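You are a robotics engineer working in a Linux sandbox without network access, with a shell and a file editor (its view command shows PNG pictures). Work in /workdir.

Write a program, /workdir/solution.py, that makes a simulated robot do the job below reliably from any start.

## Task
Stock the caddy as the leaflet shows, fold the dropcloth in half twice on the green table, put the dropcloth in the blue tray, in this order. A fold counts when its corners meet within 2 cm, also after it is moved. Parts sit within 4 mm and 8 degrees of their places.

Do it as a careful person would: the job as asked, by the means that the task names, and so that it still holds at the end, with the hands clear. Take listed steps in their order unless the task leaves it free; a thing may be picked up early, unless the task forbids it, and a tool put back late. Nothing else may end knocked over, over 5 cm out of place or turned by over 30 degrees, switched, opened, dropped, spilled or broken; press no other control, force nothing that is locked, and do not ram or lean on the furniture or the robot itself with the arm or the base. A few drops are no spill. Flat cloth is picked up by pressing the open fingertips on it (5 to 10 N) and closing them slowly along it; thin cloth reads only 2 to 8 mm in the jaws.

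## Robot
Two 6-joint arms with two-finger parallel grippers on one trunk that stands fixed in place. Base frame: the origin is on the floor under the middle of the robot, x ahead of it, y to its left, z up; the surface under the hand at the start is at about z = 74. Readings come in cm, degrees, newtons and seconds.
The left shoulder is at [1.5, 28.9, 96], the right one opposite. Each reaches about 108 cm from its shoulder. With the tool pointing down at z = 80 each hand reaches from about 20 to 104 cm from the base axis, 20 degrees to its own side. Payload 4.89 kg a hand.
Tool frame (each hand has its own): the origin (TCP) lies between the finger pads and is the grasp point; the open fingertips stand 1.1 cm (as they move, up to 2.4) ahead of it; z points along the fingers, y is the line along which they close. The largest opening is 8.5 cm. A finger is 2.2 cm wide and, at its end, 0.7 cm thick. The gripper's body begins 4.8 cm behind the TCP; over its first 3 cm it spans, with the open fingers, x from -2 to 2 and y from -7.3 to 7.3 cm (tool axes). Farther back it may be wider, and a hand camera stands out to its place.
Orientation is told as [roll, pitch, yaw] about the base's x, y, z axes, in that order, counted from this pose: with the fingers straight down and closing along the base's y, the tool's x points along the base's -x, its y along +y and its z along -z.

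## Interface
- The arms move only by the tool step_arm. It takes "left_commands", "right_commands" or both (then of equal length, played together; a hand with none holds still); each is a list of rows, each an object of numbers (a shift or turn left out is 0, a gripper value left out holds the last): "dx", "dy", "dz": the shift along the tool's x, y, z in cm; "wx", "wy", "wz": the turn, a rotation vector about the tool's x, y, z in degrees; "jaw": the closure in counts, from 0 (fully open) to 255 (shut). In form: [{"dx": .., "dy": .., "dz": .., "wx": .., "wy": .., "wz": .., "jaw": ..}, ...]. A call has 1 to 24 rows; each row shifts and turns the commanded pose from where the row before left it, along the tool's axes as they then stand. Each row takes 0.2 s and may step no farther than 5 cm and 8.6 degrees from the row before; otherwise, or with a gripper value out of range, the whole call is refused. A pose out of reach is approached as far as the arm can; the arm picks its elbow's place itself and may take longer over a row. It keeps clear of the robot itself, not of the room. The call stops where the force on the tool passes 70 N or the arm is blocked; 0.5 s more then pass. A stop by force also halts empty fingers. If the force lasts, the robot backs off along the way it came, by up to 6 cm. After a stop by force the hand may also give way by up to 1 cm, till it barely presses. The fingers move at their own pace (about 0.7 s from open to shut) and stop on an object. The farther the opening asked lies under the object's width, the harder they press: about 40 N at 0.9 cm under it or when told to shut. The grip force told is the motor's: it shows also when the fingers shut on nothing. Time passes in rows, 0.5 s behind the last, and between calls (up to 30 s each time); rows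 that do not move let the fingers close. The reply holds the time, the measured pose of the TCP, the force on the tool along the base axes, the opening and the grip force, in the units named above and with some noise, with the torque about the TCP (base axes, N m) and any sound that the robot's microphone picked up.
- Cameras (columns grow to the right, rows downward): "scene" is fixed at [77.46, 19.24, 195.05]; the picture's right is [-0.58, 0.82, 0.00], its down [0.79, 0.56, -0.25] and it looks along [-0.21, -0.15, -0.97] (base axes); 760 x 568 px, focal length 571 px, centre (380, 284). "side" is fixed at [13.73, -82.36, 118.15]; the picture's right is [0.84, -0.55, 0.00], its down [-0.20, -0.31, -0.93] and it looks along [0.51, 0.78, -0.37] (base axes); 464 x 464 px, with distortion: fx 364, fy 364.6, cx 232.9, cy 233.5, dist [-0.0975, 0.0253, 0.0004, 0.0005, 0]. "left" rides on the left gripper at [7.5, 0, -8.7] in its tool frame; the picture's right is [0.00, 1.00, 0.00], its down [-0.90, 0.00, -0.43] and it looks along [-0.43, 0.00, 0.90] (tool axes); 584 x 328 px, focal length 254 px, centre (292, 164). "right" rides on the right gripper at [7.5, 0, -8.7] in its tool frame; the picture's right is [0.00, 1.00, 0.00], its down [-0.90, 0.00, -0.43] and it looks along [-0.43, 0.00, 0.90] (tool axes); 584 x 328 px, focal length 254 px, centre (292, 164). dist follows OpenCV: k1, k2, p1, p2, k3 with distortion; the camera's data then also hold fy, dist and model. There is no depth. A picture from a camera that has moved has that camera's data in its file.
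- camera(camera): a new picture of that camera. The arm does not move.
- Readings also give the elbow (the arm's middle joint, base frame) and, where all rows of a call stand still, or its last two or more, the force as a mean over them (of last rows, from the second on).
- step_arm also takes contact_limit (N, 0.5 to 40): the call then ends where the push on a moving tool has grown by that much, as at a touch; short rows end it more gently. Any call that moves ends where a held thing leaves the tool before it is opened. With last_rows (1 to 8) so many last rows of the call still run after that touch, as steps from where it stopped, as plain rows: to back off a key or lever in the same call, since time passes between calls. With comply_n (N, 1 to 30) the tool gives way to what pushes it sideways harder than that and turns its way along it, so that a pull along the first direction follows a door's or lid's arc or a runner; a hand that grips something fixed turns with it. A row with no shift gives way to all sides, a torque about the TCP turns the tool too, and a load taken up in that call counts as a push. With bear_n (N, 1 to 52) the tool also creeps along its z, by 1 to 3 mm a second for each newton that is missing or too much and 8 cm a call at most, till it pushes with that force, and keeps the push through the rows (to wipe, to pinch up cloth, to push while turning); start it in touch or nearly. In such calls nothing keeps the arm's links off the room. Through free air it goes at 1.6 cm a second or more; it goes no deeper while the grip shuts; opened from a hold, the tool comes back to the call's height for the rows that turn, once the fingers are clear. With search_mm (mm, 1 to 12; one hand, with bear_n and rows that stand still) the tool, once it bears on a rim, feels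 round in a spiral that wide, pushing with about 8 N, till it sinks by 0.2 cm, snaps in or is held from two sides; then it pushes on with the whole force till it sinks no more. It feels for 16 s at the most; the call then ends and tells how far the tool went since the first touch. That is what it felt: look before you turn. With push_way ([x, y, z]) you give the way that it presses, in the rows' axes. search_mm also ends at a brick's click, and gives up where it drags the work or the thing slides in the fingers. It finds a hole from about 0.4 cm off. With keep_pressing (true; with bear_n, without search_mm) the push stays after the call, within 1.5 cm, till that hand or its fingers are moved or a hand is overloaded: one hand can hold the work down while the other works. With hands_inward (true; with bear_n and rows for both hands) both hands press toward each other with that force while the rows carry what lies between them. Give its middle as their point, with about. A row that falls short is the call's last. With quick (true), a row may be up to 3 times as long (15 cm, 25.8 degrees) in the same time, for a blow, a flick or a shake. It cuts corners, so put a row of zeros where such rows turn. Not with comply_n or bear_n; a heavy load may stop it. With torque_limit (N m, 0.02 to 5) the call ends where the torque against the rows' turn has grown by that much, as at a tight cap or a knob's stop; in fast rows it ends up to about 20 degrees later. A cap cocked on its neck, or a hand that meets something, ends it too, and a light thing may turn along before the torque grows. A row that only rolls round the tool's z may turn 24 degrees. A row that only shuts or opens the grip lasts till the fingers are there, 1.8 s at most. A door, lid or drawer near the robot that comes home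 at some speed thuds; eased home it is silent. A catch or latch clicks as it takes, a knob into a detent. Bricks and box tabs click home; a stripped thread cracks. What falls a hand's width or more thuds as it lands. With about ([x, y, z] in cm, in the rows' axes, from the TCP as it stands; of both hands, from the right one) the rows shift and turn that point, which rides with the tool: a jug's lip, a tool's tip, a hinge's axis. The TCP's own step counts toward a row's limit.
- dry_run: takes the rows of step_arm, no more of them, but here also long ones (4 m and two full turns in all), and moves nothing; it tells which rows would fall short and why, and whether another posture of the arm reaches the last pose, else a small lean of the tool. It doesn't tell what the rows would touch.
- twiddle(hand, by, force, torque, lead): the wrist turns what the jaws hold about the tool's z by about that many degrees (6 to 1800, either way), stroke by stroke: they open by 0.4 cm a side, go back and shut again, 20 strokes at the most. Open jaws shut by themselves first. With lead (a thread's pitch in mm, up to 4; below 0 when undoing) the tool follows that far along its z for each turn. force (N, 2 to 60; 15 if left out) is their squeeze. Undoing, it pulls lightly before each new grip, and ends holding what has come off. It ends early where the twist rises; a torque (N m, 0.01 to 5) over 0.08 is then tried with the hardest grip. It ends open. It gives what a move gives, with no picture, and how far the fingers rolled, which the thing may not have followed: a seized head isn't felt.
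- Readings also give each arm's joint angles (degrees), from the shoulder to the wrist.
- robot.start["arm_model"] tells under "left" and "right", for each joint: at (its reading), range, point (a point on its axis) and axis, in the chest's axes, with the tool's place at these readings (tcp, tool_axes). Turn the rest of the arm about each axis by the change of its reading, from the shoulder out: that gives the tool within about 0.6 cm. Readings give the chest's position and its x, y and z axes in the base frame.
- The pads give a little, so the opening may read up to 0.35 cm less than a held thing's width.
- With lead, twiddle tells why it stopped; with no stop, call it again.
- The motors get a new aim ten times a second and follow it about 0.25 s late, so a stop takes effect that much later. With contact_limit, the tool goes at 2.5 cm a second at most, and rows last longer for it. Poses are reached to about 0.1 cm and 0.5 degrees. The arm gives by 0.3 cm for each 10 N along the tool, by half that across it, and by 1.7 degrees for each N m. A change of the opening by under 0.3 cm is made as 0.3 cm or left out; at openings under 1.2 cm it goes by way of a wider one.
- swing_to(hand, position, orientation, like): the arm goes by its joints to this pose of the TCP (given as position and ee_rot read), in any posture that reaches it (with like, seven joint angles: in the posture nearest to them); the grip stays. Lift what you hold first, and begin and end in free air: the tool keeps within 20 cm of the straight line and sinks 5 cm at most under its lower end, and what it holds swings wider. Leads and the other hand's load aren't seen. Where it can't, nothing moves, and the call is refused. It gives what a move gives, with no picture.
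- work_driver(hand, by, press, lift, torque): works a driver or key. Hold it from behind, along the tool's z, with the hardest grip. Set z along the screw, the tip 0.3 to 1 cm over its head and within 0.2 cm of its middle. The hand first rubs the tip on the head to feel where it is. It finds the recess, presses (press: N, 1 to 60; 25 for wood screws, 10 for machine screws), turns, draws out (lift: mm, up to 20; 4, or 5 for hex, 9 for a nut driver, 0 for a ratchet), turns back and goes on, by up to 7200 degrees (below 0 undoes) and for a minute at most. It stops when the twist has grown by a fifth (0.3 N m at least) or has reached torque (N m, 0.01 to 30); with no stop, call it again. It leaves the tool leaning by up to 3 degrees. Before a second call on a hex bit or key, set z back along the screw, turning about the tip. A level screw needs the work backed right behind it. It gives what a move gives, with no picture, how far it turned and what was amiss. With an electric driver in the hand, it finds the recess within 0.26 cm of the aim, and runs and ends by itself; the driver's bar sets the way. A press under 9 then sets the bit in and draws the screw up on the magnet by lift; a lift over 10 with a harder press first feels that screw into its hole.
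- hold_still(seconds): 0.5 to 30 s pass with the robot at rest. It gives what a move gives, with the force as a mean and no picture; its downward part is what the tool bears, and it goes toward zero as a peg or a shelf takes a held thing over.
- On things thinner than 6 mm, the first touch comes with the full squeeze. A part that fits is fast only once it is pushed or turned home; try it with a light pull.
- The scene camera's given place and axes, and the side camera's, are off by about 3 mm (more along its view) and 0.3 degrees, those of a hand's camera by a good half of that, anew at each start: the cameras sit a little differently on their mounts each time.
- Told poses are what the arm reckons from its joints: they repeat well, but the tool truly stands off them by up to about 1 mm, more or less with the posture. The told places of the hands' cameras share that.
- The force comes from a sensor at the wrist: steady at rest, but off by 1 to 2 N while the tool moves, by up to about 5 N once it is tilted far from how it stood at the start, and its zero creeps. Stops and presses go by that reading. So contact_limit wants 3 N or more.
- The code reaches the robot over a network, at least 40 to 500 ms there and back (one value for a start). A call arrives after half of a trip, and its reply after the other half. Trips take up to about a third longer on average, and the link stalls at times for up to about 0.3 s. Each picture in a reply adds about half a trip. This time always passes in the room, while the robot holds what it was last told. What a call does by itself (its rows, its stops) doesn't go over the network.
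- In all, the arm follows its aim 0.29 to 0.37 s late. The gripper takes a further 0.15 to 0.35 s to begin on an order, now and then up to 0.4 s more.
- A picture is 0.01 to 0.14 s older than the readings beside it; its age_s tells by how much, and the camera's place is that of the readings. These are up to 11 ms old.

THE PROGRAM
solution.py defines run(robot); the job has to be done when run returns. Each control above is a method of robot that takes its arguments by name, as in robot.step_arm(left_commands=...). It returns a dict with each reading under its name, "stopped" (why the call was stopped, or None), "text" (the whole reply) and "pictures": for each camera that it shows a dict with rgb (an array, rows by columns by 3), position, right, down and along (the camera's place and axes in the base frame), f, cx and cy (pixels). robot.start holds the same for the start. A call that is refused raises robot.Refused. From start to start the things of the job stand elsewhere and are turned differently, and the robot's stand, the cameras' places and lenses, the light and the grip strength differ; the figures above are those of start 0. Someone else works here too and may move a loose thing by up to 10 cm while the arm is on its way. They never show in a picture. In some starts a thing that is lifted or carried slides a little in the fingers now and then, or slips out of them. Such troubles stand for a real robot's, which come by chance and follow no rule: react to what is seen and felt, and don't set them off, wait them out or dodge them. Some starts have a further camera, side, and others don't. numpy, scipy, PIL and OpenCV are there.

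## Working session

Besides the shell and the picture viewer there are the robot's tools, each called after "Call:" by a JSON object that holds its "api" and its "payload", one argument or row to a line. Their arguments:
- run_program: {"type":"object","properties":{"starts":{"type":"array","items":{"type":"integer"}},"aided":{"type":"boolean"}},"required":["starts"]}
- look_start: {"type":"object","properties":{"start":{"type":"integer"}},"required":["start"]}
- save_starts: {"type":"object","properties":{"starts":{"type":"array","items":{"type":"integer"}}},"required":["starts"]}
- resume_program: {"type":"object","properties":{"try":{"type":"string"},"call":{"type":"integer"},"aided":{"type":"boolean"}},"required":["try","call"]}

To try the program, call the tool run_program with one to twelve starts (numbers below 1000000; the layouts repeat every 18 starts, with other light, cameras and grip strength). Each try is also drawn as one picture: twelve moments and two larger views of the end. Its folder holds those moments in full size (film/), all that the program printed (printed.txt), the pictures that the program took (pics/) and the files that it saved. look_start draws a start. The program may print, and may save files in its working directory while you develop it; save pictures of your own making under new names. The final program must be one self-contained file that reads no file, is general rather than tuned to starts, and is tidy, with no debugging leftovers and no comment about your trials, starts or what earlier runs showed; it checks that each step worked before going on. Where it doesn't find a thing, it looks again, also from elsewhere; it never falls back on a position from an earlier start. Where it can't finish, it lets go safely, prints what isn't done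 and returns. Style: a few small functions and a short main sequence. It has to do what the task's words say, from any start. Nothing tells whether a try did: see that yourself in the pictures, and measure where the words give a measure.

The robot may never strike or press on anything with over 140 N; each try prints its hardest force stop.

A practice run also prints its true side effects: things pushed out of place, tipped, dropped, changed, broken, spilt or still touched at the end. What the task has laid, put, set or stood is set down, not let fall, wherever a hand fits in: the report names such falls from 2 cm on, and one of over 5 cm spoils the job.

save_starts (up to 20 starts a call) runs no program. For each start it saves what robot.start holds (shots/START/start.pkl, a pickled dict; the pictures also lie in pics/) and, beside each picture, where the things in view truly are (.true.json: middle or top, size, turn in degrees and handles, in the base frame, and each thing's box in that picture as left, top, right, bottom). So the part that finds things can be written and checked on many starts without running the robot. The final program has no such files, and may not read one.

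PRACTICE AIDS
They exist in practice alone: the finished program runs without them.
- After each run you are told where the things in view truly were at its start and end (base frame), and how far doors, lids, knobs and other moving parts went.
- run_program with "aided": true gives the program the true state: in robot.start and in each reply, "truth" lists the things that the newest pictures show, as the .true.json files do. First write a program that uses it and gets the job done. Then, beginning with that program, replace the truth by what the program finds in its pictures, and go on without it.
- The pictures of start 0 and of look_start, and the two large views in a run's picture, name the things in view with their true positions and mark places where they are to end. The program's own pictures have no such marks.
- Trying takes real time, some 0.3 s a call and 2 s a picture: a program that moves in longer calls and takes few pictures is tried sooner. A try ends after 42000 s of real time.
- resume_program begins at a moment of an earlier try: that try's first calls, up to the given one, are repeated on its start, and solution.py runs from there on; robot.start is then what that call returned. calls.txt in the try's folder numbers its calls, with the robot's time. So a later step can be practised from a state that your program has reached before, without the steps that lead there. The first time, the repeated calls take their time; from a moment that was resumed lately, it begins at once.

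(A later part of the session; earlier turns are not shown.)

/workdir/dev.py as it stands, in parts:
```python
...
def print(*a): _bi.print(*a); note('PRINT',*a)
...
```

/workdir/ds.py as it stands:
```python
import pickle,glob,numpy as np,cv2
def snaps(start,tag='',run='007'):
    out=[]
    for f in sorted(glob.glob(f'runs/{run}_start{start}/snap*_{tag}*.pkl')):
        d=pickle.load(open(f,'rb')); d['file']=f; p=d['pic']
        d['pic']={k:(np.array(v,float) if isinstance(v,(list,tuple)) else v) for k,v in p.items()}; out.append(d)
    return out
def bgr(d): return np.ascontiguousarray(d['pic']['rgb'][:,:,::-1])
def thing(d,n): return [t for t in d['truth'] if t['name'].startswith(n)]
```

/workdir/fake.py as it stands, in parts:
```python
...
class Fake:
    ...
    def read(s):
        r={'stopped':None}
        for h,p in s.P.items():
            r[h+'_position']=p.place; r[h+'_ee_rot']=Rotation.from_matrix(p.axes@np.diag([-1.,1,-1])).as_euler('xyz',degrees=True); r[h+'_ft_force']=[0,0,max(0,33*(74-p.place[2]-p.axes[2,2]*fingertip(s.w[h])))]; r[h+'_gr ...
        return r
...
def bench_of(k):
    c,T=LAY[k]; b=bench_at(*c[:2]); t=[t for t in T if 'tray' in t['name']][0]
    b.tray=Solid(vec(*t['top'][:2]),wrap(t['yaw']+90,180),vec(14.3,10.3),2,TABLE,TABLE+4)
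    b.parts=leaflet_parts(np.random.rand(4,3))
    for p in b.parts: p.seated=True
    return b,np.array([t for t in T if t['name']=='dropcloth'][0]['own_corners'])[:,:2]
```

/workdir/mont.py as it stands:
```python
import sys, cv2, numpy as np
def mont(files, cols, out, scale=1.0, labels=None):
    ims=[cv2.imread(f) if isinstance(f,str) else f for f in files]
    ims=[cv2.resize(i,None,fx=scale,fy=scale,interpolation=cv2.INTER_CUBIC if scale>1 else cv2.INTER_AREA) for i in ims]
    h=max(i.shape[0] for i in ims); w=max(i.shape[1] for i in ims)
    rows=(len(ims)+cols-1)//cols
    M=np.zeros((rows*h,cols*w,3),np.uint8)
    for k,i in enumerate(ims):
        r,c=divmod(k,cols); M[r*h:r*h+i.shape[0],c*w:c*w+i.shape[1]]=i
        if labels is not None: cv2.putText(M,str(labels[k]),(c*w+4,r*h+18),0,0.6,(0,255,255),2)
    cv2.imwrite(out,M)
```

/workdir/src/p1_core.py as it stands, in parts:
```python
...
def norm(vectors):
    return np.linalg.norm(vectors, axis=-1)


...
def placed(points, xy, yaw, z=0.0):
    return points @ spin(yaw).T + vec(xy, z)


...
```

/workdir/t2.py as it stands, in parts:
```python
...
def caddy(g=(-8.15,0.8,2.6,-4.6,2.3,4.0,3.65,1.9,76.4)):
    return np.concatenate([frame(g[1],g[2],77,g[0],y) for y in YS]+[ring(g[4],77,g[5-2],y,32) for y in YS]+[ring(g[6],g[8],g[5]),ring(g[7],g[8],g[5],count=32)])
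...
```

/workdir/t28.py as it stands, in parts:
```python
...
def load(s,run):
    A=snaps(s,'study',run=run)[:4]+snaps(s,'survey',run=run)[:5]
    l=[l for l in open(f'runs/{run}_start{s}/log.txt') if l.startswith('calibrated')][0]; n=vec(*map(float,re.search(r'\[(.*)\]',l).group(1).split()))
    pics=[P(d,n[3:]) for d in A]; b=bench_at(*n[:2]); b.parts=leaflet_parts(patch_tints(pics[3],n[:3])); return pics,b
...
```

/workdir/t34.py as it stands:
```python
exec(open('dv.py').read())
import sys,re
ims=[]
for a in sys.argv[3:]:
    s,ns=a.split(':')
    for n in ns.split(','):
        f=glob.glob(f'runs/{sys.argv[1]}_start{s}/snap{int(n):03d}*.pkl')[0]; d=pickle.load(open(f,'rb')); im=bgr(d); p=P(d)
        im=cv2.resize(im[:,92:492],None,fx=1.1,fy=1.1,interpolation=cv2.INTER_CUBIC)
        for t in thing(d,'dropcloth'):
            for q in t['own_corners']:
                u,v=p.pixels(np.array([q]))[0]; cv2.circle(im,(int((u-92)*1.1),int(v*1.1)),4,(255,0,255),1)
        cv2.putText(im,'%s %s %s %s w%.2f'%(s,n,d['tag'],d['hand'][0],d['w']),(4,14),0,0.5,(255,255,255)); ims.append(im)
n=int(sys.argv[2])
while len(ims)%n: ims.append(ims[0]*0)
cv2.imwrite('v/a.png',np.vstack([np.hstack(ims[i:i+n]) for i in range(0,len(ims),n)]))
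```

View /workdir/v/a.png

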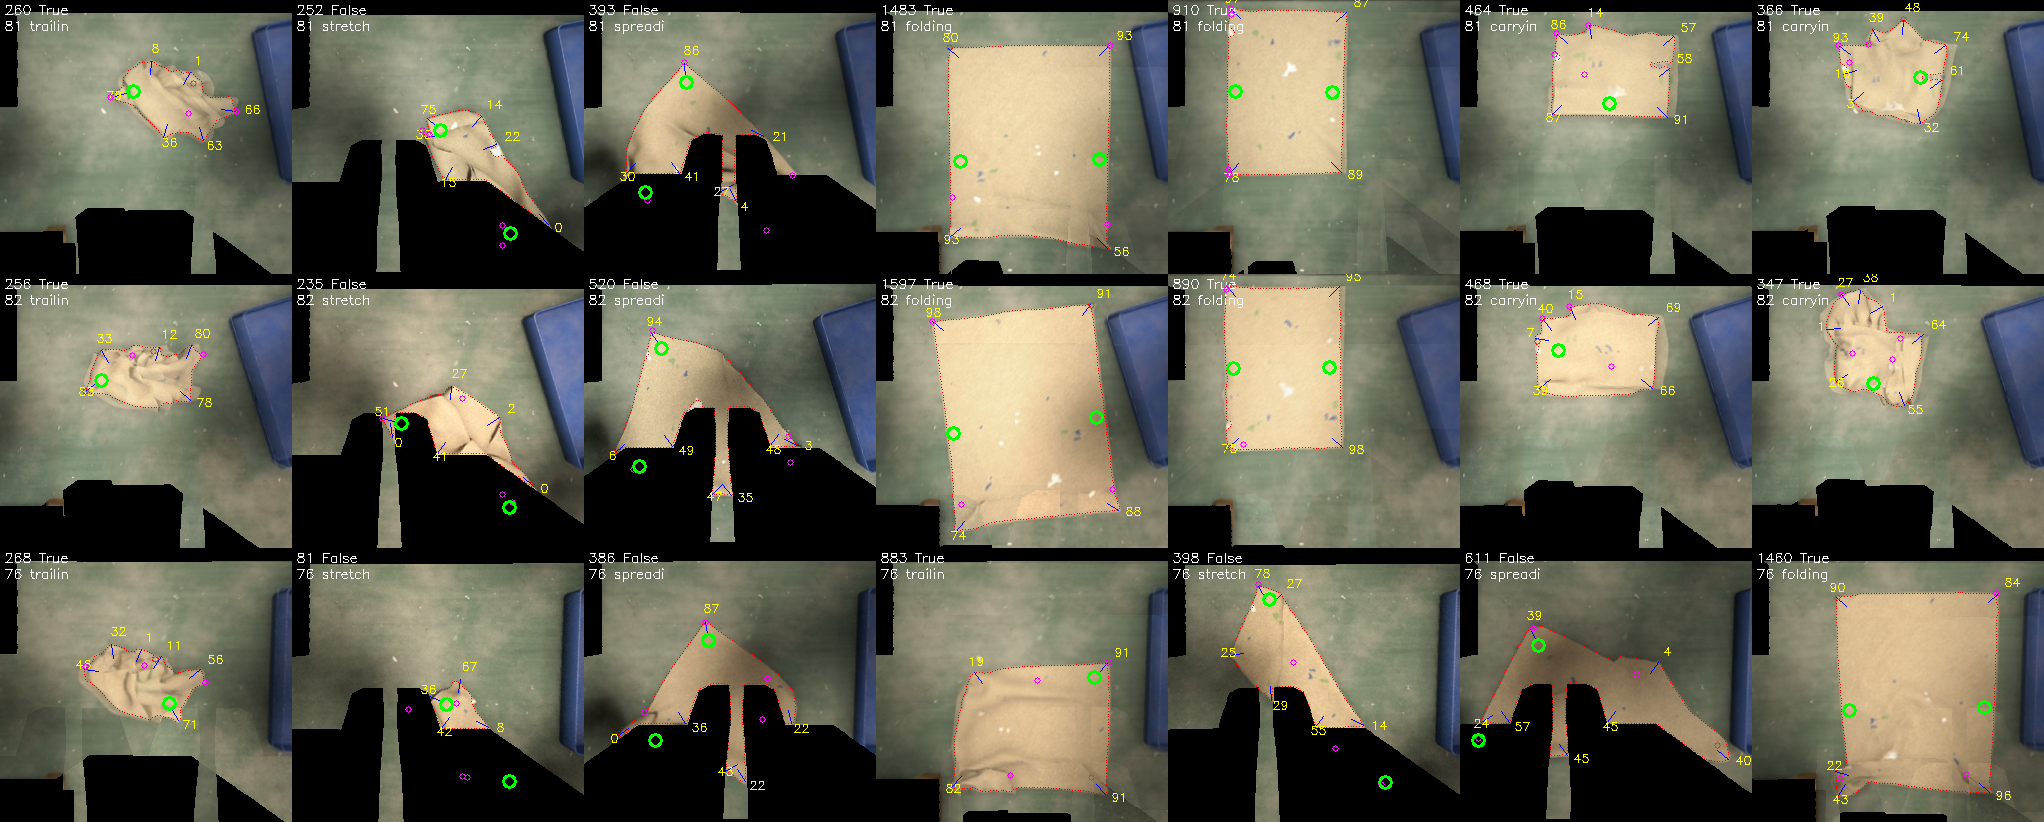

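```bash
cd /workdir; for s in 81 82 76; do echo == $s; awk '/PLAN folding/{f=1} f' runs/016_start$s/log.txt | grep -E "snap|PINCH|SCORE|CLOTH" | grep -v look_down | cut -c1-230 | head -34; done; python3 - <<'E'
exec(open('fake.py').read())
for k in range(18):
    b,c=bench_of(k); t=b.tray
    q=placed(vec(-11,-9,0),t.xy,t.yaw)[:2]; p=placed(vec(-11,9,0),t.xy,t.yaw)[:2]
    print(k,b.caddy[:2],'tray',t.xy,round(t.yaw),'rel',t.xy-b.caddy[:2],'R end',round(norm(q-SHOULDER[RIGHT])),'R start',round(norm(p-SHOULDER[RIGHT])),'L far',round(norm(placed(vec(11,-9,0),t.xy,t.yaw)[:2]-SHOULDER[LEFT])))
E
```

```text
== 81
  snap 61 take_hold l
  snap 62 take_hold r
PINCH ((l [70.71 21.26] [1.   0.01] 0.23 39.30) (r [71.06 -9.34] [1.   0.01] 0.23 38.70))
  snap 63 take_hold l
  snap 64 take_hold r
CLOTH pinched ((76.70 -10.90 74.30) (48.10 -11.70 74.10) (47.30 23.50 74.10) (81.70 23.80 74.20)) 0.75 78.00 sides [28.61 35.21 34.4  35.06] diag [45.25 48.88]
  snap 65 handle l
  snap 66 handle r
CLOTH hung ((37.80 -17.10 76.00) (39.20 -16.70 76.10) (73.90 -16.90 75.70) (72.80 -17.50 76.00)) 0.07 101.30 sides [ 1.46 34.7   1.29 35.  ] diag [36.1  33.61]
  snap 67 let_go_of_cloth l
  snap 68 let_go_of_cloth r
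CLOTH held ((37.40 -14.20 74.70) (38.70 -13.90 74.40) (73.90 -14.30 74.10) (72.90 -14.50 74.20)) 0.50 77.90 sides [ 1.37 35.2   1.02 35.5 ] diag [36.51 34.21]
CLOTH seen ((37.40 -14.20 74.70) (38.70 -13.90 74.40) (73.90 -14.30 74.10) (72.90 -14.50 74.20)) 0.51 75.80 sides [ 1.37 35.2   1.02 35.5 ] diag [36.51 34.21]
CLOTH F1 ((37.40 -14.20 74.70) (38.70 -13.90 74.40) (73.90 -14.30 74.10) (72.90 -14.50 74.20)) 0.51 75.80 sides [ 1.37 35.2   1.02 35.5 ] diag [36.51 34.21]
SCORE F1 pairs [1.37 1.37 1.02 1.02] all 36.51
  snap 75 take_hold l
  snap 76 take_hold r
PINCH ((l [55.87  8.2 ] [ 1. -0.] 0.41 38.90) (r [ 55.83 -13.01] [ 1. -0.] 1.19 34.90))
  snap 77 take_hold l
  snap 78 take_hold r
CLOTH pinched ((39.90 -14.30 74.80) (40.70 -14.00 74.40) (71.40 -14.00 74.10) (69.70 -14.10 74.30)) 0.44 78.50 sides [ 0.94 30.7   1.71 29.8 ] diag [31.51 29.  ]
  snap 79 handle l
  snap 80 handle r
CLOTH hung ((39.90 -6.70 75.00) (41.10 -0.20 74.80) (51.70 -0.30 74.10) (44.80 -7.20 77.20)) 0.13 93.50 sides [ 6.61 10.62 10.24  5.39] diag [13.45  8.27]
  snap 81 let_go_of_cloth l
  snap 82 let_go_of_cloth r
CLOTH held ((43.30 -6.80 74.10) (41.10 0.30 74.70) (52.00 -0.60 74.10) (47.60 -7.20 74.10)) 0.26 78.60 sides [ 7.46 10.95  7.93  4.32] diag [10.68  9.94]
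CLOTH seen ((42.90 -6.70 74.10) (41.10 0.40 74.80) (51.90 -0.60 74.10) (47.50 -7.20 74.10)) 0.26 77.90 sides [ 7.36 10.87  7.93  4.63] diag [10.87  9.96]
CLOTH F2 ((42.90 -6.70 74.10) (41.10 0.40 74.80) (51.90 -0.60 74.10) (47.50 -7.20 74.10)) 0.26 77.90 sides [ 7.36 10.87  7.93  4.63] diag [10.87  9.96]
SCORE F2 pairs [4.63 7.36 7.93 4.63] all 10.87
  snap 85 take_hold l
PINCH ((l [58.28  5.04] [-1.    0.06] 0.29 38.70))
  snap 86 take_hold l
CLOTH pinched ((42.50 -7.30 74.10) (40.50 -0.10 74.70) (51.70 -0.60 74.10) (47.70 -7.40 74.10)) 0.23 79.40 sides [ 7.5  11.23  7.89  5.2 ] diag [11.38 10.27]
== 82
  snap 67 take_hold l
  snap 68 take_hold r
PINCH ((l [72.2  20.71] [0.99 0.11] 0.29 12.20) (r [ 75.74 -10.81] [0.99 0.11] 0.29 7.90))
  snap 69 take_hold l
  snap 70 take_hold r
CLOTH pinched ((85.40 23.90 74.30) (49.90 19.80 75.50) (53.20 -15.30 74.10) (88.90 -9.50 74.30)) 0.80 78.10 sides [35.76 35.28 36.17 33.58] diag [50.73 48.79]
  snap 71 handle l
  snap 72 handle r
CLOTH hung ((78.90 -18.60 76.10) (78.40 -15.00 75.70) (43.20 -15.90 74.80) (44.70 -17.20 75.20)) 0.09 101.00 sides [ 3.66 35.22  2.02 34.24] diag [35.83 33.78]
  snap 73 let_go_of_cloth l
  snap 74 let_go_of_cloth r
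CLOTH held ((78.70 -14.80 74.10) (78.10 -11.20 74.10) (43.10 -14.30 74.20) (43.90 -15.00 74.10)) 0.48 78.50 sides [ 3.65 35.14  1.07 34.8 ] diag [35.6  34.41]
CLOTH seen ((78.70 -14.80 74.10) (78.10 -11.20 74.10) (43.10 -14.30 74.20) (43.90 -15.10 74.10)) 0.50 76.00 sides [ 3.65 35.14  1.14 34.8 ] diag [35.6  34.42]
CLOTH F1 ((78.70 -14.80 74.10) (78.10 -11.20 74.10) (43.10 -14.30 74.20) (43.90 -15.10 74.10)) 0.50 76.00 sides [ 3.65 35.14  1.14 34.8 ] diag [35.6  34.42]
SCORE F1 pairs [3.65 3.65 1.14 1.14] all 35.60
  snap 81 take_hold l
  snap 82 take_hold r
PINCH ((l [61.16  7.58] [1.   0.01] 0.77 7.10) (r [ 61.36 -13.42] [1.   0.01] 0.33 33.30))
  snap 83 take_hold l
  snap 84 take_hold r
CLOTH pinched ((75.30 -15.60 74.10) (75.30 -11.50 74.10) (45.80 -14.20 74.40) (47.80 -15.10 74.10)) 0.42 78.30 sides [ 4.1  29.62  2.21 27.5 ] diag [29.53 27.73]
  snap 85 handle l
  snap 86 handle r
CLOTH hung ((49.40 -10.70 77.50) (59.40 5.20 74.10) (48.90 -4.70 74.50) (46.90 -9.20 77.20)) 0.15 93.00 sides [19.09 14.44  5.62  2.93] diag [ 6.73 19.32]
  snap 87 let_go_of_cloth l
  snap 88 let_go_of_cloth r
CLOTH held ((55.50 -10.90 74.10) (61.00 5.50 74.10) (47.80 -3.70 74.20) (50.50 -9.60 74.10)) 0.24 78.70 sides [17.3  16.09  6.49  5.17] diag [10.54 18.39]
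CLOTH seen ((55.40 -10.90 74.10) (61.00 5.50 74.10) (47.80 -3.80 74.20) (50.30 -9.70 74.10)) 0.27 78.40 sides [17.33 16.15  6.41  5.24] diag [10.4  18.59]
CLOTH F2 ((55.40 -10.90 74.10) (61.00 5.50 74.10) (47.80 -3.80 74.20) (50.30 -9.70 74.10)) 0.27 78.40 sides [17.33 16.15  6.41  5.24] diag [10.4  18.59]
SCORE F2 pairs [ 5.24 16.15  6.41  5.24] all 18.59
  snap 91 take_hold l
PINCH ((l [57.48 -6.21] [0.03 1.  ] 0.35 32.50))
  snap 92 take_hold l
CLOTH pinched ((55.80 -4.50 74.10) (60.80 5.50 74.10) (47.10 -3.80 74.20) (52.90 -6.00 76.50)) 0.22 80.90 sides [11.18 16.56  6.62  4.05] diag [ 8.73 14.16]
== 76
  snap 77 take_hold l
  snap 78 take_hold r
PINCH ((l [60.71 33.27] [1.   0.02] 0.29 4.70) (r [61.28  3.62] [1.   0.02] 0.29 3.70))
  snap 79 take_hold l
  snap 80 take_hold r
CLOTH pinched ((73.50 0.60 77.40) (38.90 1.00 74.90) (38.10 36.00 74.40) (73.10 29.70 74.30)) 0.73 78.10 sides [34.69 35.01 35.56 29.27] diag [50.15 44.65]
  snap 81 handle l
  snap 82 handle r
CLOTH hung ((34.30 -6.40 75.70) (35.70 -6.50 75.60) (69.70 -2.70 75.90) (67.90 -5.90 75.60)) 0.10 100.70 sides [ 1.41 34.21  3.68 33.6 ] diag [35.59 32.21]
  snap 83 let_go_of_cloth l
  snap 84 let_go_of_cloth r
CLOTH held ((33.70 -4.20 74.10) (36.60 -4.40 74.20) (69.70 -1.70 74.10) (68.60 -5.00 74.10)) 0.48 77.10 sides [ 2.91 33.21  3.48 34.91] diag [36.09 32.01]
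CLOTH seen ((33.80 -4.30 74.10) (36.70 -4.40 74.10) (69.70 -1.70 74.10) (68.60 -5.00 74.10)) 0.49 75.80 sides [ 2.9  33.11  3.48 34.81] diag [35.99 31.91]
CLOTH F1 ((33.80 -4.30 74.10) (36.70 -4.40 74.10) (69.70 -1.70 74.10) (68.60 -5.00 74.10)) 0.49 75.80 sides [ 2.9  33.11  3.48 34.81] diag [35.99 31.91]
SCORE F1 pairs [2.9  2.9  3.48 3.48] all 35.99
  snap 87 take_hold l
  snap 88 take_hold r
PINCH ((l [52.19 17.12] [ 1.   -0.01] 0.52 16.60) (r [51.93 -3.41] [ 1.   -0.01] 0.68 6.40))
  snap 89 take_hold l
  snap 90 take_hold r
CLOTH pinched ((36.30 -4.30 74.10) (38.60 -4.50 74.10) (66.90 -1.60 74.10) (65.90 -4.80 74.10)) 0.43 78.80 sides [ 2.31 28.45  3.35 29.6 ] diag [30.72 27.3 ]
  snap 91 handle l
  snap 92 handle r
CLOTH hung ((38.00 3.80 76.10) (38.40 3.50 76.60) (39.60 6.10 75.90) (43.90 5.70 78.60)) 0.08 93.70 sides [0.71 2.95 5.09 6.68] diag [2.81 6.25]
  snap 93 let_go_of_cloth l
  snap 94 let_go_of_cloth r
CLOTH held ((40.40 3.20 74.40) (40.70 3.00 74.10) (41.40 6.20 74.30) (48.80 4.20 74.50)) 0.25 77.50 sides [0.47 3.28 7.67 8.46] diag [3.16 8.2 ]
CLOTH seen ((40.30 3.20 74.40) (40.60 3.00 74.10) (41.40 6.20 74.30) (48.80 4.20 74.50)) 0.26 76.60 sides [0.47 3.3  7.67 8.56] diag [3.2 8.3]
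CLOTH F2 ((40.30 3.20 74.40) (40.60 3.00 74.10) (41.40 6.20 74.30) (48.80 4.20 74.50)) 0.26 76.60 sides [0.47 3.3  7.67 8.56] diag [3.2 8.3]
SCORE F2 pairs [0.47 0.47 3.2  7.67] all 8.56
  snap 97 take_hold l
PINCH ((l [49.02 25.5 ] [ 0.01 -1.  ] 1.33 20.30))
  snap 98 take_hold l
CLOTH pinched ((39.90 2.50 74.30) (40.20 2.30 74.10) (41.00 5.40 74.30) (48.60 3.10 74.60)) 0.22 79.70 sides [0.41 3.21 7.95 8.73] diag [3.1  8.45]
0 [ 44. -28.] tray [59.7 51. ] 18 rel [15.7 79. ] R end 93 R start 106 L far 67
1 [ 54. -23.] tray [74.7 66.7] 4 rel [20.7 89.7] R end 115 R start 130 L far 82
2 [ 34. -23.] tray [51.  58.6] -20 rel [17.  81.6] R end 101 R start 119 L far 52
3 [ 39. -33.] tray [57.8 43.5] -5 rel [18.8 76.5] R end 87 R start 104 L far 63
4 [ 39. -28.] tray [52.3 53.8] -2 rel [13.3 81.8] R end 94 R start 111 L far 57
5 [ 39. -38.] tray [48.2 49.1] -11 rel [ 9.2 87.1] R end 89 R start 107 L far 51
6 [ 54. -33.] tray [72.7 48.2] 6 rel [18.7 81.2] R end 98 R start 112 L far 79
7 [ 39. -33.] tray [48.4 49.4] 17 rel [ 9.4 82.4] R end 87 R start 101 L far 56
8 [ 49. -33.] tray [63.5 52.2] -23 rel [14.5 85.2] R end 100 R start 118 L far 64
9 [ 49. -38.] tray [56.4 42.5] 11 rel [ 7.4 80.5] R end 84 R start 99 L far 63
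10 [ 54. -38.] tray [62.4 39.1] 17 rel [ 8.4 77.1] R end 85 R start 97 L far 70
11 [ 44. -33.] tray [63.3 49.6] 1 rel [19.3 82.6] R end 95 R start 111 L far 68
12 [ 54. -48.] tray [61.5 36.6] 0 rel [ 7.5 84.6] R end 83 R start 98 L far 68
13 [ 39. -48.] tray [55.4 34.7] 3 rel [16.4 82.7] R end 78 R start 93 L far 63
14 [ 49. -33.] tray [61.6 54.1] -5 rel [12.6 87.1] R end 98 R start 115 L far 66
15 [ 39. -48.] tray [58.5 35.7] -21 rel [19.5 83.7] R end 83 R start 101 L far 62
16 [ 44. -38.] tray [63.  45.2] 6 rel [19.  83.2] R end 90 R start 105 L far 69
17 [ 44. -33.] tray [65.5 53.4] 2 rel [21.5 86.4] R end 99 R start 115 L far 71
```

```bash
cd /workdir; python3 t34.py 016 4 81:76,78,80,79 76:88,90,92,91 82:82,84,86,85
```

```text
(no output)
```

View /workdir/v/a.png

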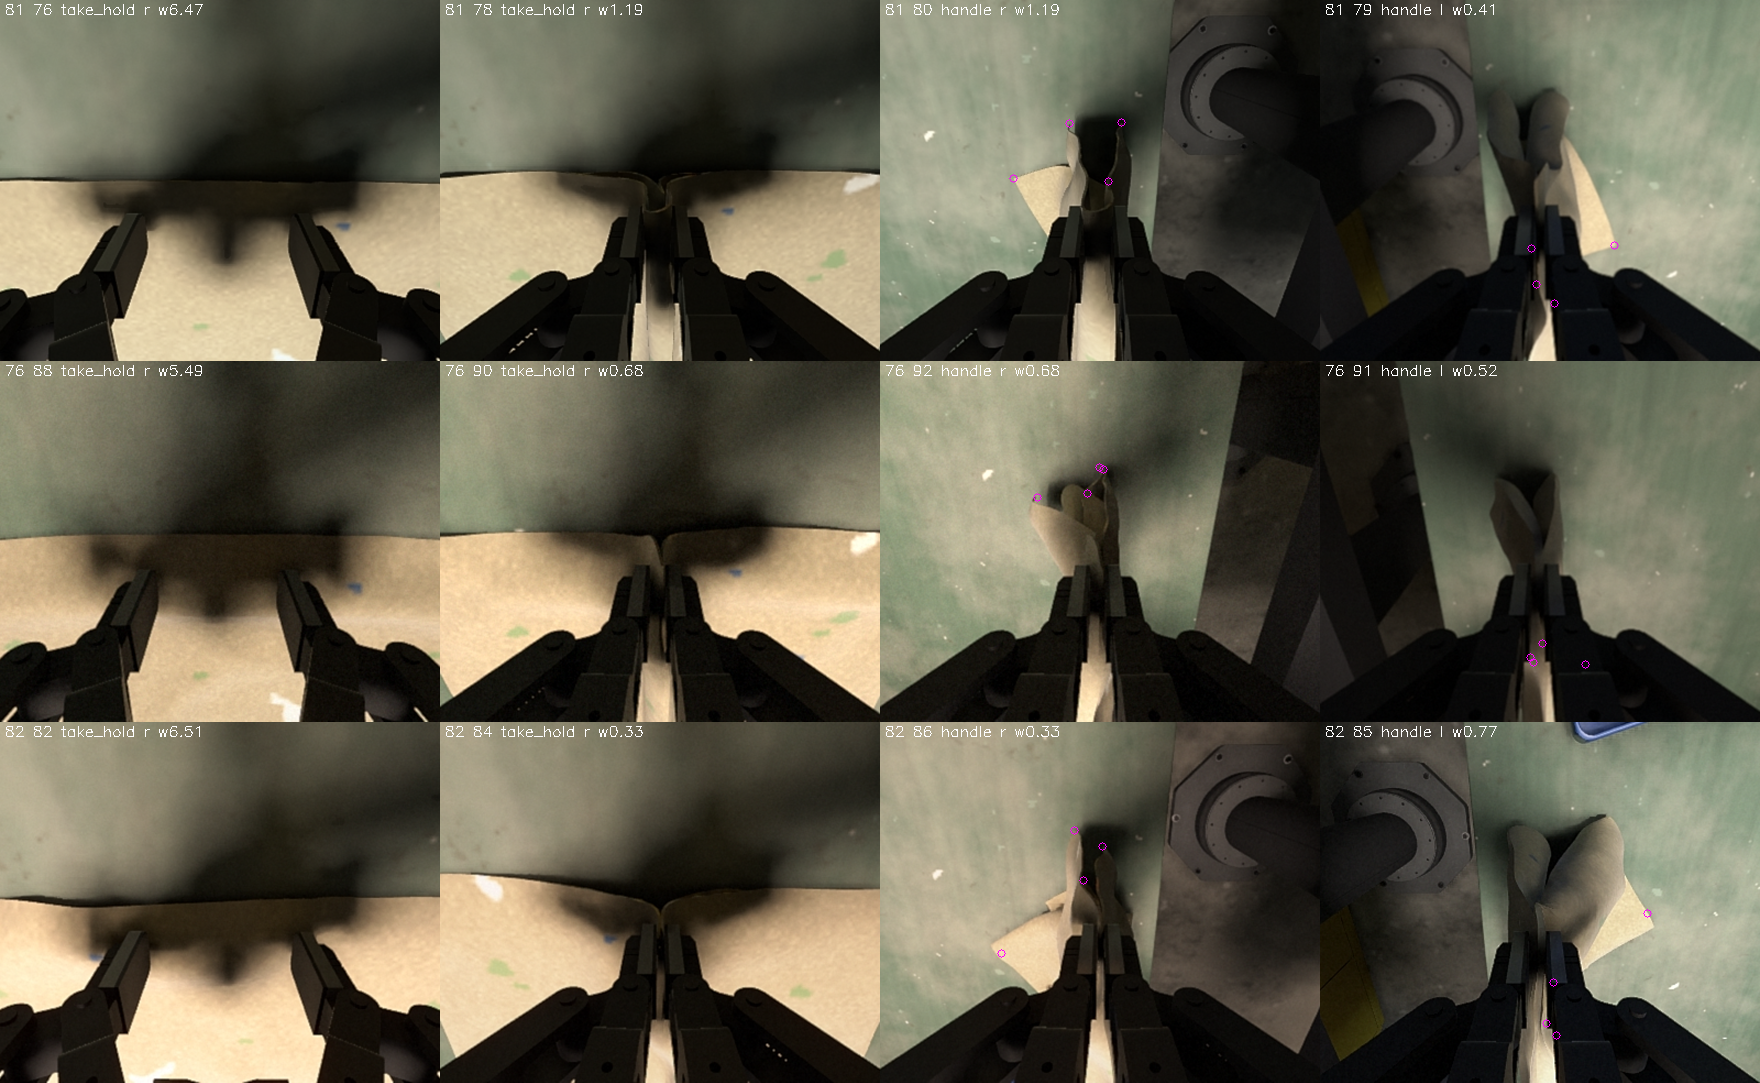

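```bash
cd /workdir; ls runs | tr '\n' ' '; echo; grep -h -i -E "stretch|taut|tension" runs/012_*/log.txt | head -50 | cut -c1-200; echo; grep -h "> handle" runs/016_start8[12]/log.txt | cut -c1-150 | head -30
```

```text
002_start0 003_start0 004_start0 005_start12 005_start16 005_start9 006_start1 007_start18 007_start19 007_start20 007_start21 007_start22 007_start23 007_start24 007_start25 007_start26 007_start27 007_start28 007_start29 008_start0 009_start18 009_start22 009_start25 009_start34 010_start18 011_start25 012_start18 012_start19 012_start20 012_start21 012_start22 012_start23 012_start24 012_start25 012_start26 012_start27 012_start28 012_start29 013_start22 014_start42 014_start43 014_start44 014_start45 014_start46 014_start47 014_start48 014_start49 014_start50 014_start51 014_start52 014_start53 015_start54 015_start55 015_start56 015_start57 015_start58 015_start59 015_start60 015_start61 015_start62 015_start63 015_start64 015_start65 016_start66 016_start67 016_start68 016_start69 016_start70 016_start72 016_start73 016_start74 016_start76 016_start78 016_start81 016_start82 
TAUT 32.89 0.24 0.24
TAUT 44.90 0.13 4.72
TAUT 33.20 0.32 0.24
TAUT 31.55 0.35 0.48
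CLOTH taut ((45.40 31.60 90.70) (44.00 2.20 116.20) (42.40 8.60 115.70) (47.10 37.20 114.60)) 0.23 120.40 sides [38.94  6.62 29.   24.61] diag [34.1  35.17] {}
TAUT 28.30 0.35 0.70
CLOTH taut ((39.30 31.90 92.00) (44.50 3.00 115.80) (44.20 12.30 116.40) (47.80 33.80 114.30)) 0.25 122.10 sides [37.8   9.32 21.9  23.94] diag [31.68 31.01] {}
TAUT 41.12 0.19 0.32
CLOTH taut ((79.90 40.50 113.70) (72.80 4.50 92.20) (81.90 2.90 114.60) (79.60 23.30 91.80)) 0.17 118.90 sides [42.53 24.23 30.68 27.85] diag [37.66 20.  ] {}
TAUT 27.68 0.26 0.35
CLOTH taut ((43.80 35.60 87.80) (41.40 -2.40 91.90) (45.30 9.30 116.40) (45.80 32.90 114.80)) 0.15 120.20 sides [38.3  27.43 23.66 27.21] diag [38.88 42.31] {}
TAUT 35.07 0.26 0.48
CLOTH taut ((79.90 36.70 115.10) (76.50 2.50 115.90) (81.70 9.10 94.30) (78.20 39.60 92.40)) 0.20 120.50 sides [34.38 23.18 30.76 22.95] diag [34.61 43.95] {}
TAUT 24.73 0.45 0.32
CLOTH taut ((41.80 -0.80 78.70) (45.00 3.50 114.90) (42.20 33.10 118.10) (47.30 31.00 76.70)) 0.10 119.60 sides [36.59 29.9  41.77 32.33] diag [51.98 47.13] {}
TAUT 34.87 0.27 0.27
CLOTH taut ((64.20 31.50 86.20) (63.30 0.90 100.50) (62.70 13.10 117.70) (61.40 38.00 113.80)) 0.20 119.50 sides [33.79 21.1  25.24 28.49] diag [36.51 39.46] {}
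TAUT 40.29 0.33 0.39
CLOTH taut ((25.90 27.90 85.10) (29.50 -1.70 113.30) (29.00 9.80 116.90) (28.80 39.20 114.80)) 0.22 119.70 sides [41.04 12.06 29.48 31.91] diag [36.72 40.93] {}
TAUT 33.48 0.23 0.23
CLOTH taut ((67.10 18.60 91.50) (61.10 -14.40 98.70) (62.90 1.90 116.90) (61.20 23.80 109.80)) 0.23 121.40 sides [34.31 24.5  23.08 19.92] diag [30.69 39.78] {}
TAUT 33.56 0.28 0.07
CLOTH taut ((34.20 27.10 115.30) (31.50 -13.30 108.40) (26.80 -17.30 85.60) (28.00 15.10 92.90)) 0.18 117.70 sides [41.07 23.62 33.23 26.16] diag [53.93 32.54] {}
TAUT 49.37 1.29 1.40
CLOTH taut ((65.30 27.90 76.30) (53.20 -12.00 74.10) (29.40 -18.20 74.10) (34.50 12.80 74.80)) 0.74 77.00 sides [41.75 24.59 31.42 34.34] diag [58.47 31.07] {}
TAUT 39.28 0.23 0.37
CLOTH taut ((30.30 25.90 114.40) (30.40 -15.00 114.30) (27.20 -21.80 97.80) (25.40 10.10 96.40)) 0.24 118.60 sides [40.9  18.13 31.98 24.45] diag [50.6  31.23] {}
TAUT 31.17 0.24 0.35
CLOTH taut ((60.30 23.10 86.90) (60.70 -5.60 99.40) (62.30 7.50 116.90) (59.90 34.60 117.60)) 0.21 118.80 sides [31.31 21.92 27.22 32.79] diag [33.87 44.14] {}
TAUT 34.55 0.20 0.73
CLOTH taut ((31.70 30.50 114.00) (35.80 -0.20 107.10) (22.90 2.80 112.20) (26.40 18.90 88.40)) 0.17 119.40 sides [31.73 14.19 28.95 28.6 ] diag [29.12 28.33] {}
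TAUT 42.42 0.24 0.48
CLOTH taut ((66.10 25.20 90.00) (58.50 -10.00 105.90) (65.10 5.70 112.30) (63.10 35.20 114.30)) 0.17 119.80 sides [39.37 18.19 29.64 26.45] diag [29.64 46.2 ] {}
TAUT 49.55 2.75 2.29
CLOTH taut ((63.50 20.70 74.10) (42.30 -8.30 74.10) (42.10 5.10 74.30) (32.40 32.90 74.10)) 0.49 78.80 sides [35.92 13.4  29.44 33.41] diag [26.48 42.37] {}
TAUT 49.77 1.67 1.87
CLOTH taut ((63.50 19.70 74.10) (42.30 -8.40 74.10) (42.40 5.40 74.30) (33.10 33.30 74.10)) 0.50 79.20 sides [35.2  13.8  29.41 33.3 ] diag [25.49 42.7 ] {}
TAUT 49.46 2.88 2.93
CLOTH taut ((63.40 19.50 74.10) (42.30 -8.40 74.10) (42.50 5.50 74.30) (33.20 33.40 74.10)) 0.49 79.30 sides [34.98 13.9  29.41 33.25] diag [25.16 42.78] {}
TAUT 33.44 0.32 0.36
CLOTH taut ((27.20 18.90 86.80) (32.30 -16.40 117.60) (31.00 -0.30 116.80) (28.00 21.80 108.60)) 0.18 118.80 sides [47.12 16.17 23.76 22.01] diag [35.82 39.48] {}
TAUT 39.52 0.00 0.60
CLOTH taut ((62.30 -33.40 87.30) (64.70 -24.70 107.90) (66.10 -21.50 106.10) (70.70 -34.20 84.80)) 0.16 119.30 sides [22.49  3.93 25.22  8.8 ] diag [22.57 25.69] {}
TAUT 35.15 0.20 0.27
TAUT 35.76 0.27 0.66
TAUT 29.59 0.23 0.23
TAUT 32.60 0.43 0.23
TAUT 33.01 0.31 0.23
TAUT 34.05 0.39 0.35
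TAUT 29.80 0.19 0.31

  > handle l 22 [42.59, -14.91, 134.6] [-2.2, -15.2, -50.8] F [-0.1, 0.9, -1.4] w 0.29 38.7 t 350.5 1346 
  > handle l 24 [83.9, 17.76, 94.31] [0.1, -0.2, -50.4] F [-0.3, -0.2, -0.3] w 0.29 39.5 t 356.6 1430 
  > handle l 5 [86.85, 20.17, 91.51] [0.1, -0.2, -50.4] F [0.0, 0.5, 0.3] w 0.29 38.5 t 358.5 1455 
  > handle l 21 [39.82, 16.44, 116.5] [-0.2, -0.2, 0.3] F [-0.3, 1.2, 0.1] w 0.29 39.0 t 387.4 1851 
  > handle r 21 [39.99, -14.42, 116.52] [0.2, -0.2, 15.6] F [0.6, 0.2, -0.3] w 0.35 4.9 t 387.4 1851 
  > handle l 24 [73.78, 16.54, 84.53] [-0.2, -0.1, 0.3] F [-0.4, 0.7, -0.1] w 0.29 38.6 t 393.5 1938 
  > handle r 24 [74.01, -14.38, 84.51] [0.2, -0.1, 15.6] F [-0.2, 0.2, 0.3] w 0.35 4.6 t 393.5 1938 
  > handle l 5 [78.03, 16.42, 82.5] [-0.2, -0.1, 0.3] F [0.3, 0.4, 0.0] w 0.29 38.7 t 395.4 1962 
  > handle r 5 [78.01, -14.34, 82.48] [0.1, -0.1, 15.6] F [-0.4, -0.2, 0.2] w 0.35 3.9 t 395.4 1962 
  > handle l 21 [39.06, 19.1, 123.48] [0.1, 0.3, 27.2] F [-0.3, 0.4, -0.7] w 0.23 38.5 t 424.6 2273 
  > handle r 21 [38.98, -7.01, 123.5] [-0.2, -0.1, -69.4] F [0.6, 0.1, -0.4] w 0.35 4.6 t 424.6 2273 
  > handle l 24 [85.45, 19.06, 79.97] [0.1, 0.2, 27.3] F [0.1, 0.4, -0.9] w 0.23 38.6 t 430.9 2347 
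  > handle r 24 [85.59, -7.12, 80.02] [0.0, -0.2, -69.3] F [-0.3, 0.3, 0.1] w 0.35 4.5 t 430.9 2347 
  > handle l 2 [86.99, 19.08, 79.26] [0.1, 0.3, 27.3] F [-0.1, 0.2, -0.3] w 0.23 38.7 t 432.2 2362 
  > handle r 2 [86.98, -7.07, 79.35] [0.0, -0.2, -69.3] F [-0.2, -0.2, 0.1] w 0.35 4.2 t 432.2 2362 
  > handle l 17 [70.81, -16.2, 102.1] [-6.0, -6.4, 0.6] F [0.0, 0.4, -0.6] w 0.23 38.6 t 468.6 2606 
  > handle r 17 [40.84, -16.3, 102.08] [-0.1, 0.2, 0.0] F [1.0, -0.2, 0.1] w 0.23 38.9 t 468.6 2606 
  > handle l 16 [71.07, 10.86, 78.56] [-45.0, 0.2, 0.0] F [-0.2, 0.2, -2.2] w 0.23 39.1 t 474.4 2676 
  > handle r 16 [40.77, 10.98, 78.45] [-45.1, 0.0, -0.1] F [-0.7, 0.9, 1.5] w 0.23 39.0 t 474.4 2676 
  > handle l 9 [42.19, 14.85, 93.82] [-0.2, 0.2, -90.0] F [-0.2, -0.5, -0.4] w 0.41 38.7 t 518.5 3057 
  > handle r 9 [42.17, -5.83, 93.66] [0.1, 0.3, 89.8] F [0.7, 0.0, -0.1] w 1.19 35.0 t 518.5 3057 
  > handle l 12 [61.12, 14.92, 78.58] [-45.1, 0.1, -90.2] F [-0.3, 1.3, -0.6] w 0.35 38.2 t 522.6 3114 
  > handle r 12 [61.18, -5.86, 78.42] [45.2, -0.2, 89.8] F [0.3, 0.7, 0.1] w 1.19 34.6 t 522.6 3114 
  > handle l 8 [42.85, 3.33, 92.78] [-0.1, 0.0, -93.6] F [0.9, 0.0, -0.8] w 0.29 39.1 t 555.2 3377 
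  > handle l 11 [60.4, 2.14, 78.87] [-32.2, -0.1, -93.9] F [-0.6, 1.1, 0.1] w 0.29 39.1 t 558.8 3421 
  > handle l 9 [57.54, 16.88, 93.89] [0.1, 0.2, -6.4] F [-0.2, -0.3, -0.7] w 0.61 29.5 t 589.6 3677 
  > handle l 12 [55.47, -1.69, 78.9] [32.0, 0.2, -6.3] F [0.6, 0.6, 1.0] w 0.61 29.0 t 593.5 3737 
  > handle l 19 [58.07, 33.52, 95.68] [0.2, 0.0, 10.9] F [0.1, 0.1, -0.8] w 0.64 18.8 t 624.7 4021 
  > handle l 13 [55.87, 44.97, 79.54] [-31.7, 0.3, 11.0] F [-0.1, -0.2, -1.8] w 0.64 18.7 t 628.7 4091 
  > handle l 22 [47.38, -15.4, 134.66] [-1.4, -18.0, -50.4] F [1.3, 0.6, -0.6] w 0.29 31.2 t 401.2 1501 
```

```bash
cd /workdir; python3 t32.py 016 0-7 0.24 66 67 68 70 72
```

```text
(no output)
```

View /workdir/v/a.png

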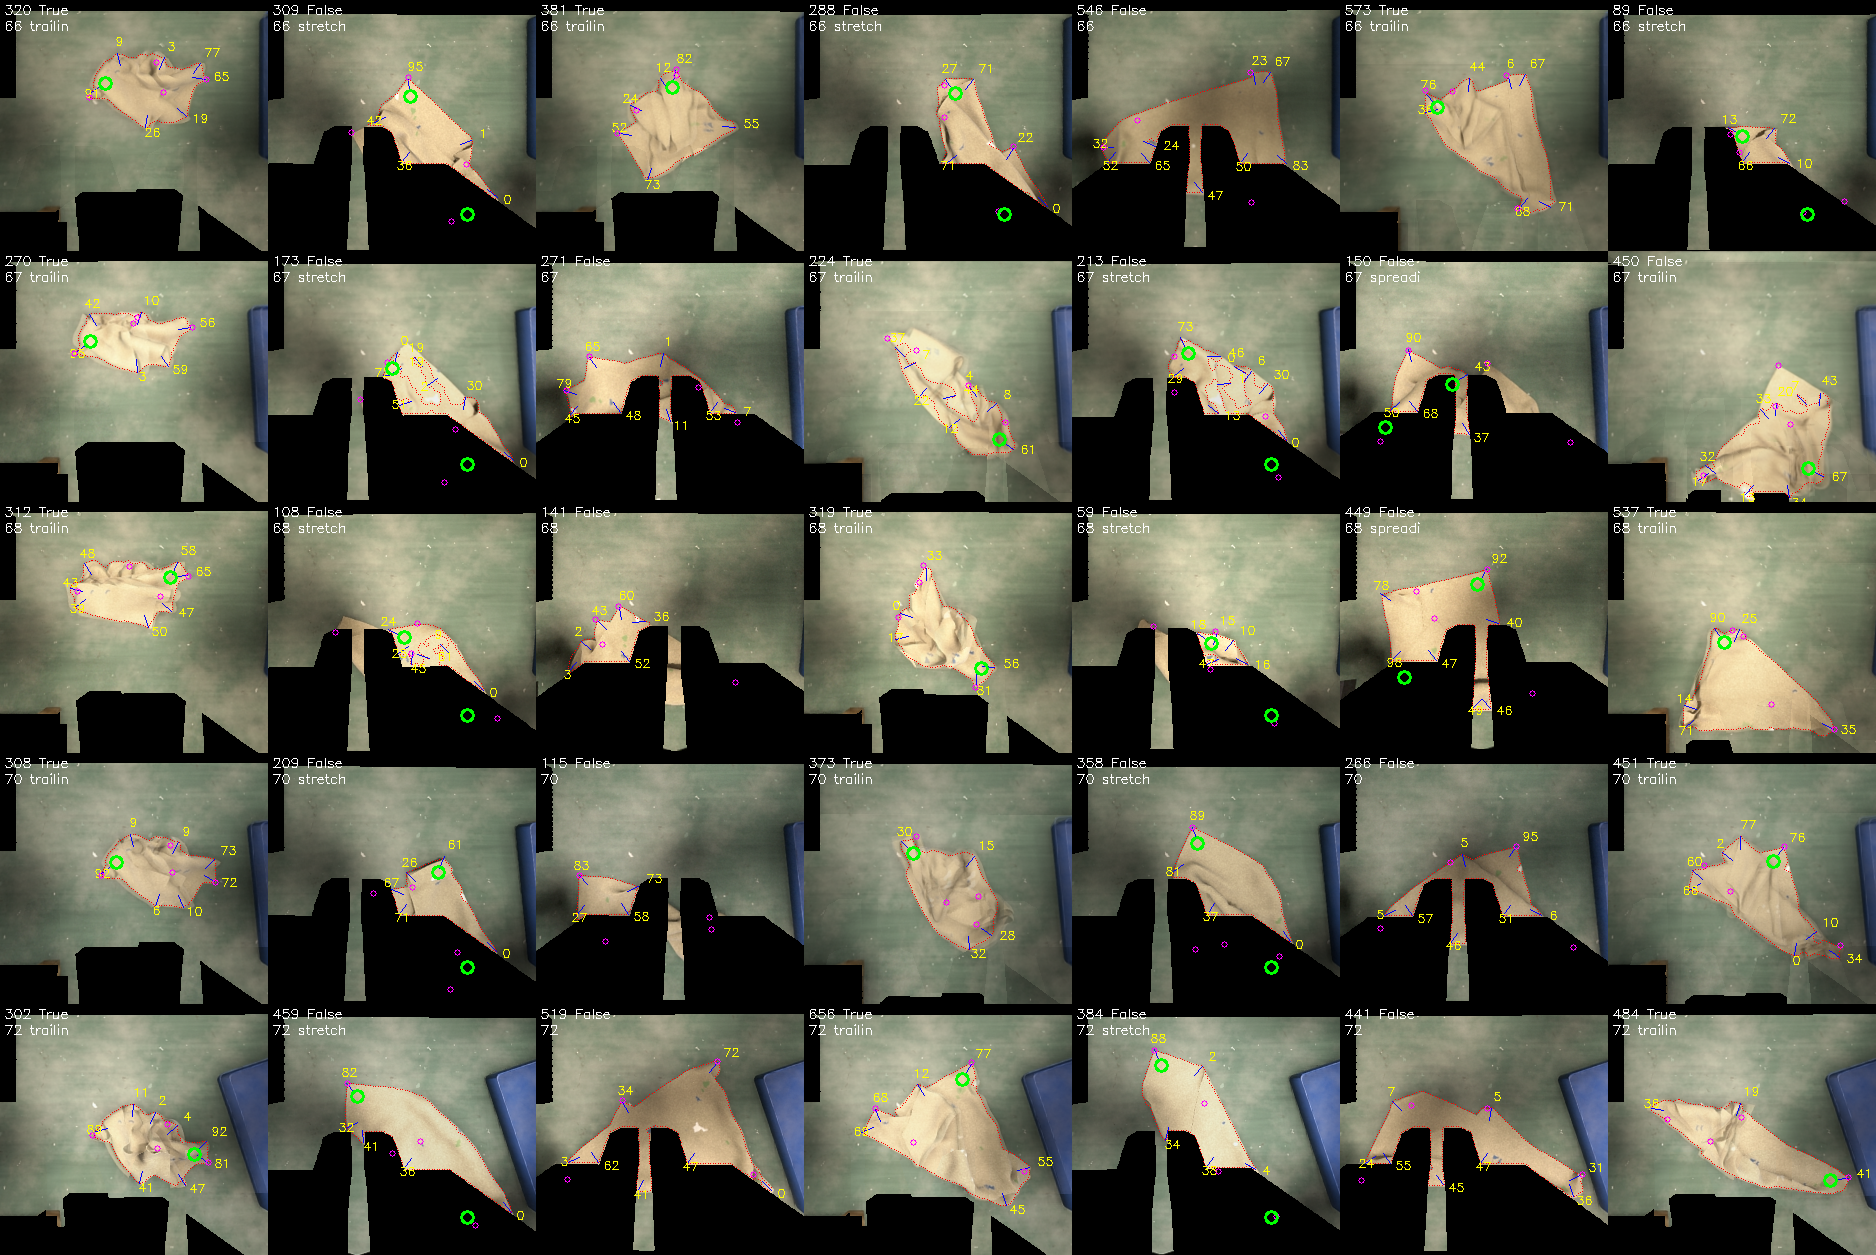

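```bash
cd /workdir; python3 - <<'E'
exec(open('dv.py').read())
ims=[]
for k in range(18):
    s=pickle.load(open(f'shots/{k}/start.pkl','rb')); p=s['pictures']['scene']
    im=np.ascontiguousarray(np.asarray(p['rgb'])[:,:,::-1]); print(k,list(s['pictures']),im.shape,np.round(p['position']),np.round(p['along'],2),p['f'],[x for x in p if x not in('rgb','position','right','down','along','f','cx','cy')])
    ims.append(cv2.resize(im,(320,240),interpolation=cv2.INTER_AREA))
cv2.imwrite('v/a.png',np.vstack([np.hstack(ims[i:i+6]) for i in (0,6,12)]))
E
```

```text
0 ['scene', 'right', 'left', 'side'] (568, 760, 3) [ 77.  19. 195.] [-0.21 -0.15 -0.97] 570.8 ['age_s']
1 ['scene', 'right', 'left', 'side'] (568, 760, 3) [ 78.  37. 198.] [-0.08 -0.16 -0.98] 476.8 ['age_s']
2 ['scene', 'right', 'left', 'side'] (568, 760, 3) [ 13.  27. 194.] [ 0.31 -0.13 -0.94] 608.9 ['age_s']
3 ['scene', 'right', 'left', 'side'] (568, 760, 3) [ 20.  28. 186.] [ 0.3  -0.26 -0.92] 489.7 ['age_s']
4 ['scene', 'right', 'left', 'side'] (568, 760, 3) [ 66.  12. 234.] [-0.13 -0.05 -0.99] 759.7 ['age_s']
5 ['scene', 'right', 'left', 'side'] (568, 760, 3) [  9.  -1. 194.] [ 0.38 -0.06 -0.92] 629.9 ['age_s']
6 ['scene', 'right', 'left', 'side'] (568, 760, 3) [ 53.  -1. 196.] [ 0.18  0.   -0.98] 567.9 ['age_s']
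7 ['scene', 'right', 'left', 'side'] (568, 760, 3) [ 50.  -3. 201.] [ 0.04  0.02 -1.  ] 568.4 ['age_s']
8 ['scene', 'right', 'left', 'side'] (568, 760, 3) [ 86.  14. 198.] [-0.24 -0.11 -0.97] 544.7 ['age_s']
9 ['scene', 'right', 'left', 'side'] (568, 760, 3) [ 22. -11. 191.] [ 0.32  0.08 -0.94] 553.6 ['age_s']
10 ['scene', 'right', 'left', 'side'] (568, 760, 3) [ 24.  -4. 190.] [ 0.4   0.   -0.92] 583.7 ['age_s']
11 ['scene', 'right', 'left', 'side'] (568, 760, 3) [ 35.  -3. 194.] [ 0.17  0.01 -0.99] 546.9 ['age_s']
12 ['scene', 'right', 'left', 'side'] (568, 760, 3) [ 20. -28. 225.] [ 0.3   0.11 -0.95] 722.4 ['age_s']
13 ['scene', 'right', 'left', 'side'] (568, 760, 3) [ 14.  -2. 190.] [ 0.37 -0.1  -0.92] 621.1 ['age_s']
14 ['scene', 'right', 'left', 'side'] (568, 760, 3) [ 33.   3. 197.] [ 0.27  0.02 -0.96] 557.7 ['age_s']
15 ['scene', 'right', 'left', 'side'] (568, 760, 3) [ 20.  -7. 195.] [ 0.33 -0.05 -0.94] 627.6 ['age_s']
16 ['scene', 'right', 'left', 'side'] (568, 760, 3) [ 78.  -1. 195.] [-0.18 -0.04 -0.98] 556.0 ['age_s']
17 ['scene', 'right', 'left', 'side'] (568, 760, 3) [ 60.  15. 197.] [-0.   -0.12 -0.99] 391.1 ['age_s']
```

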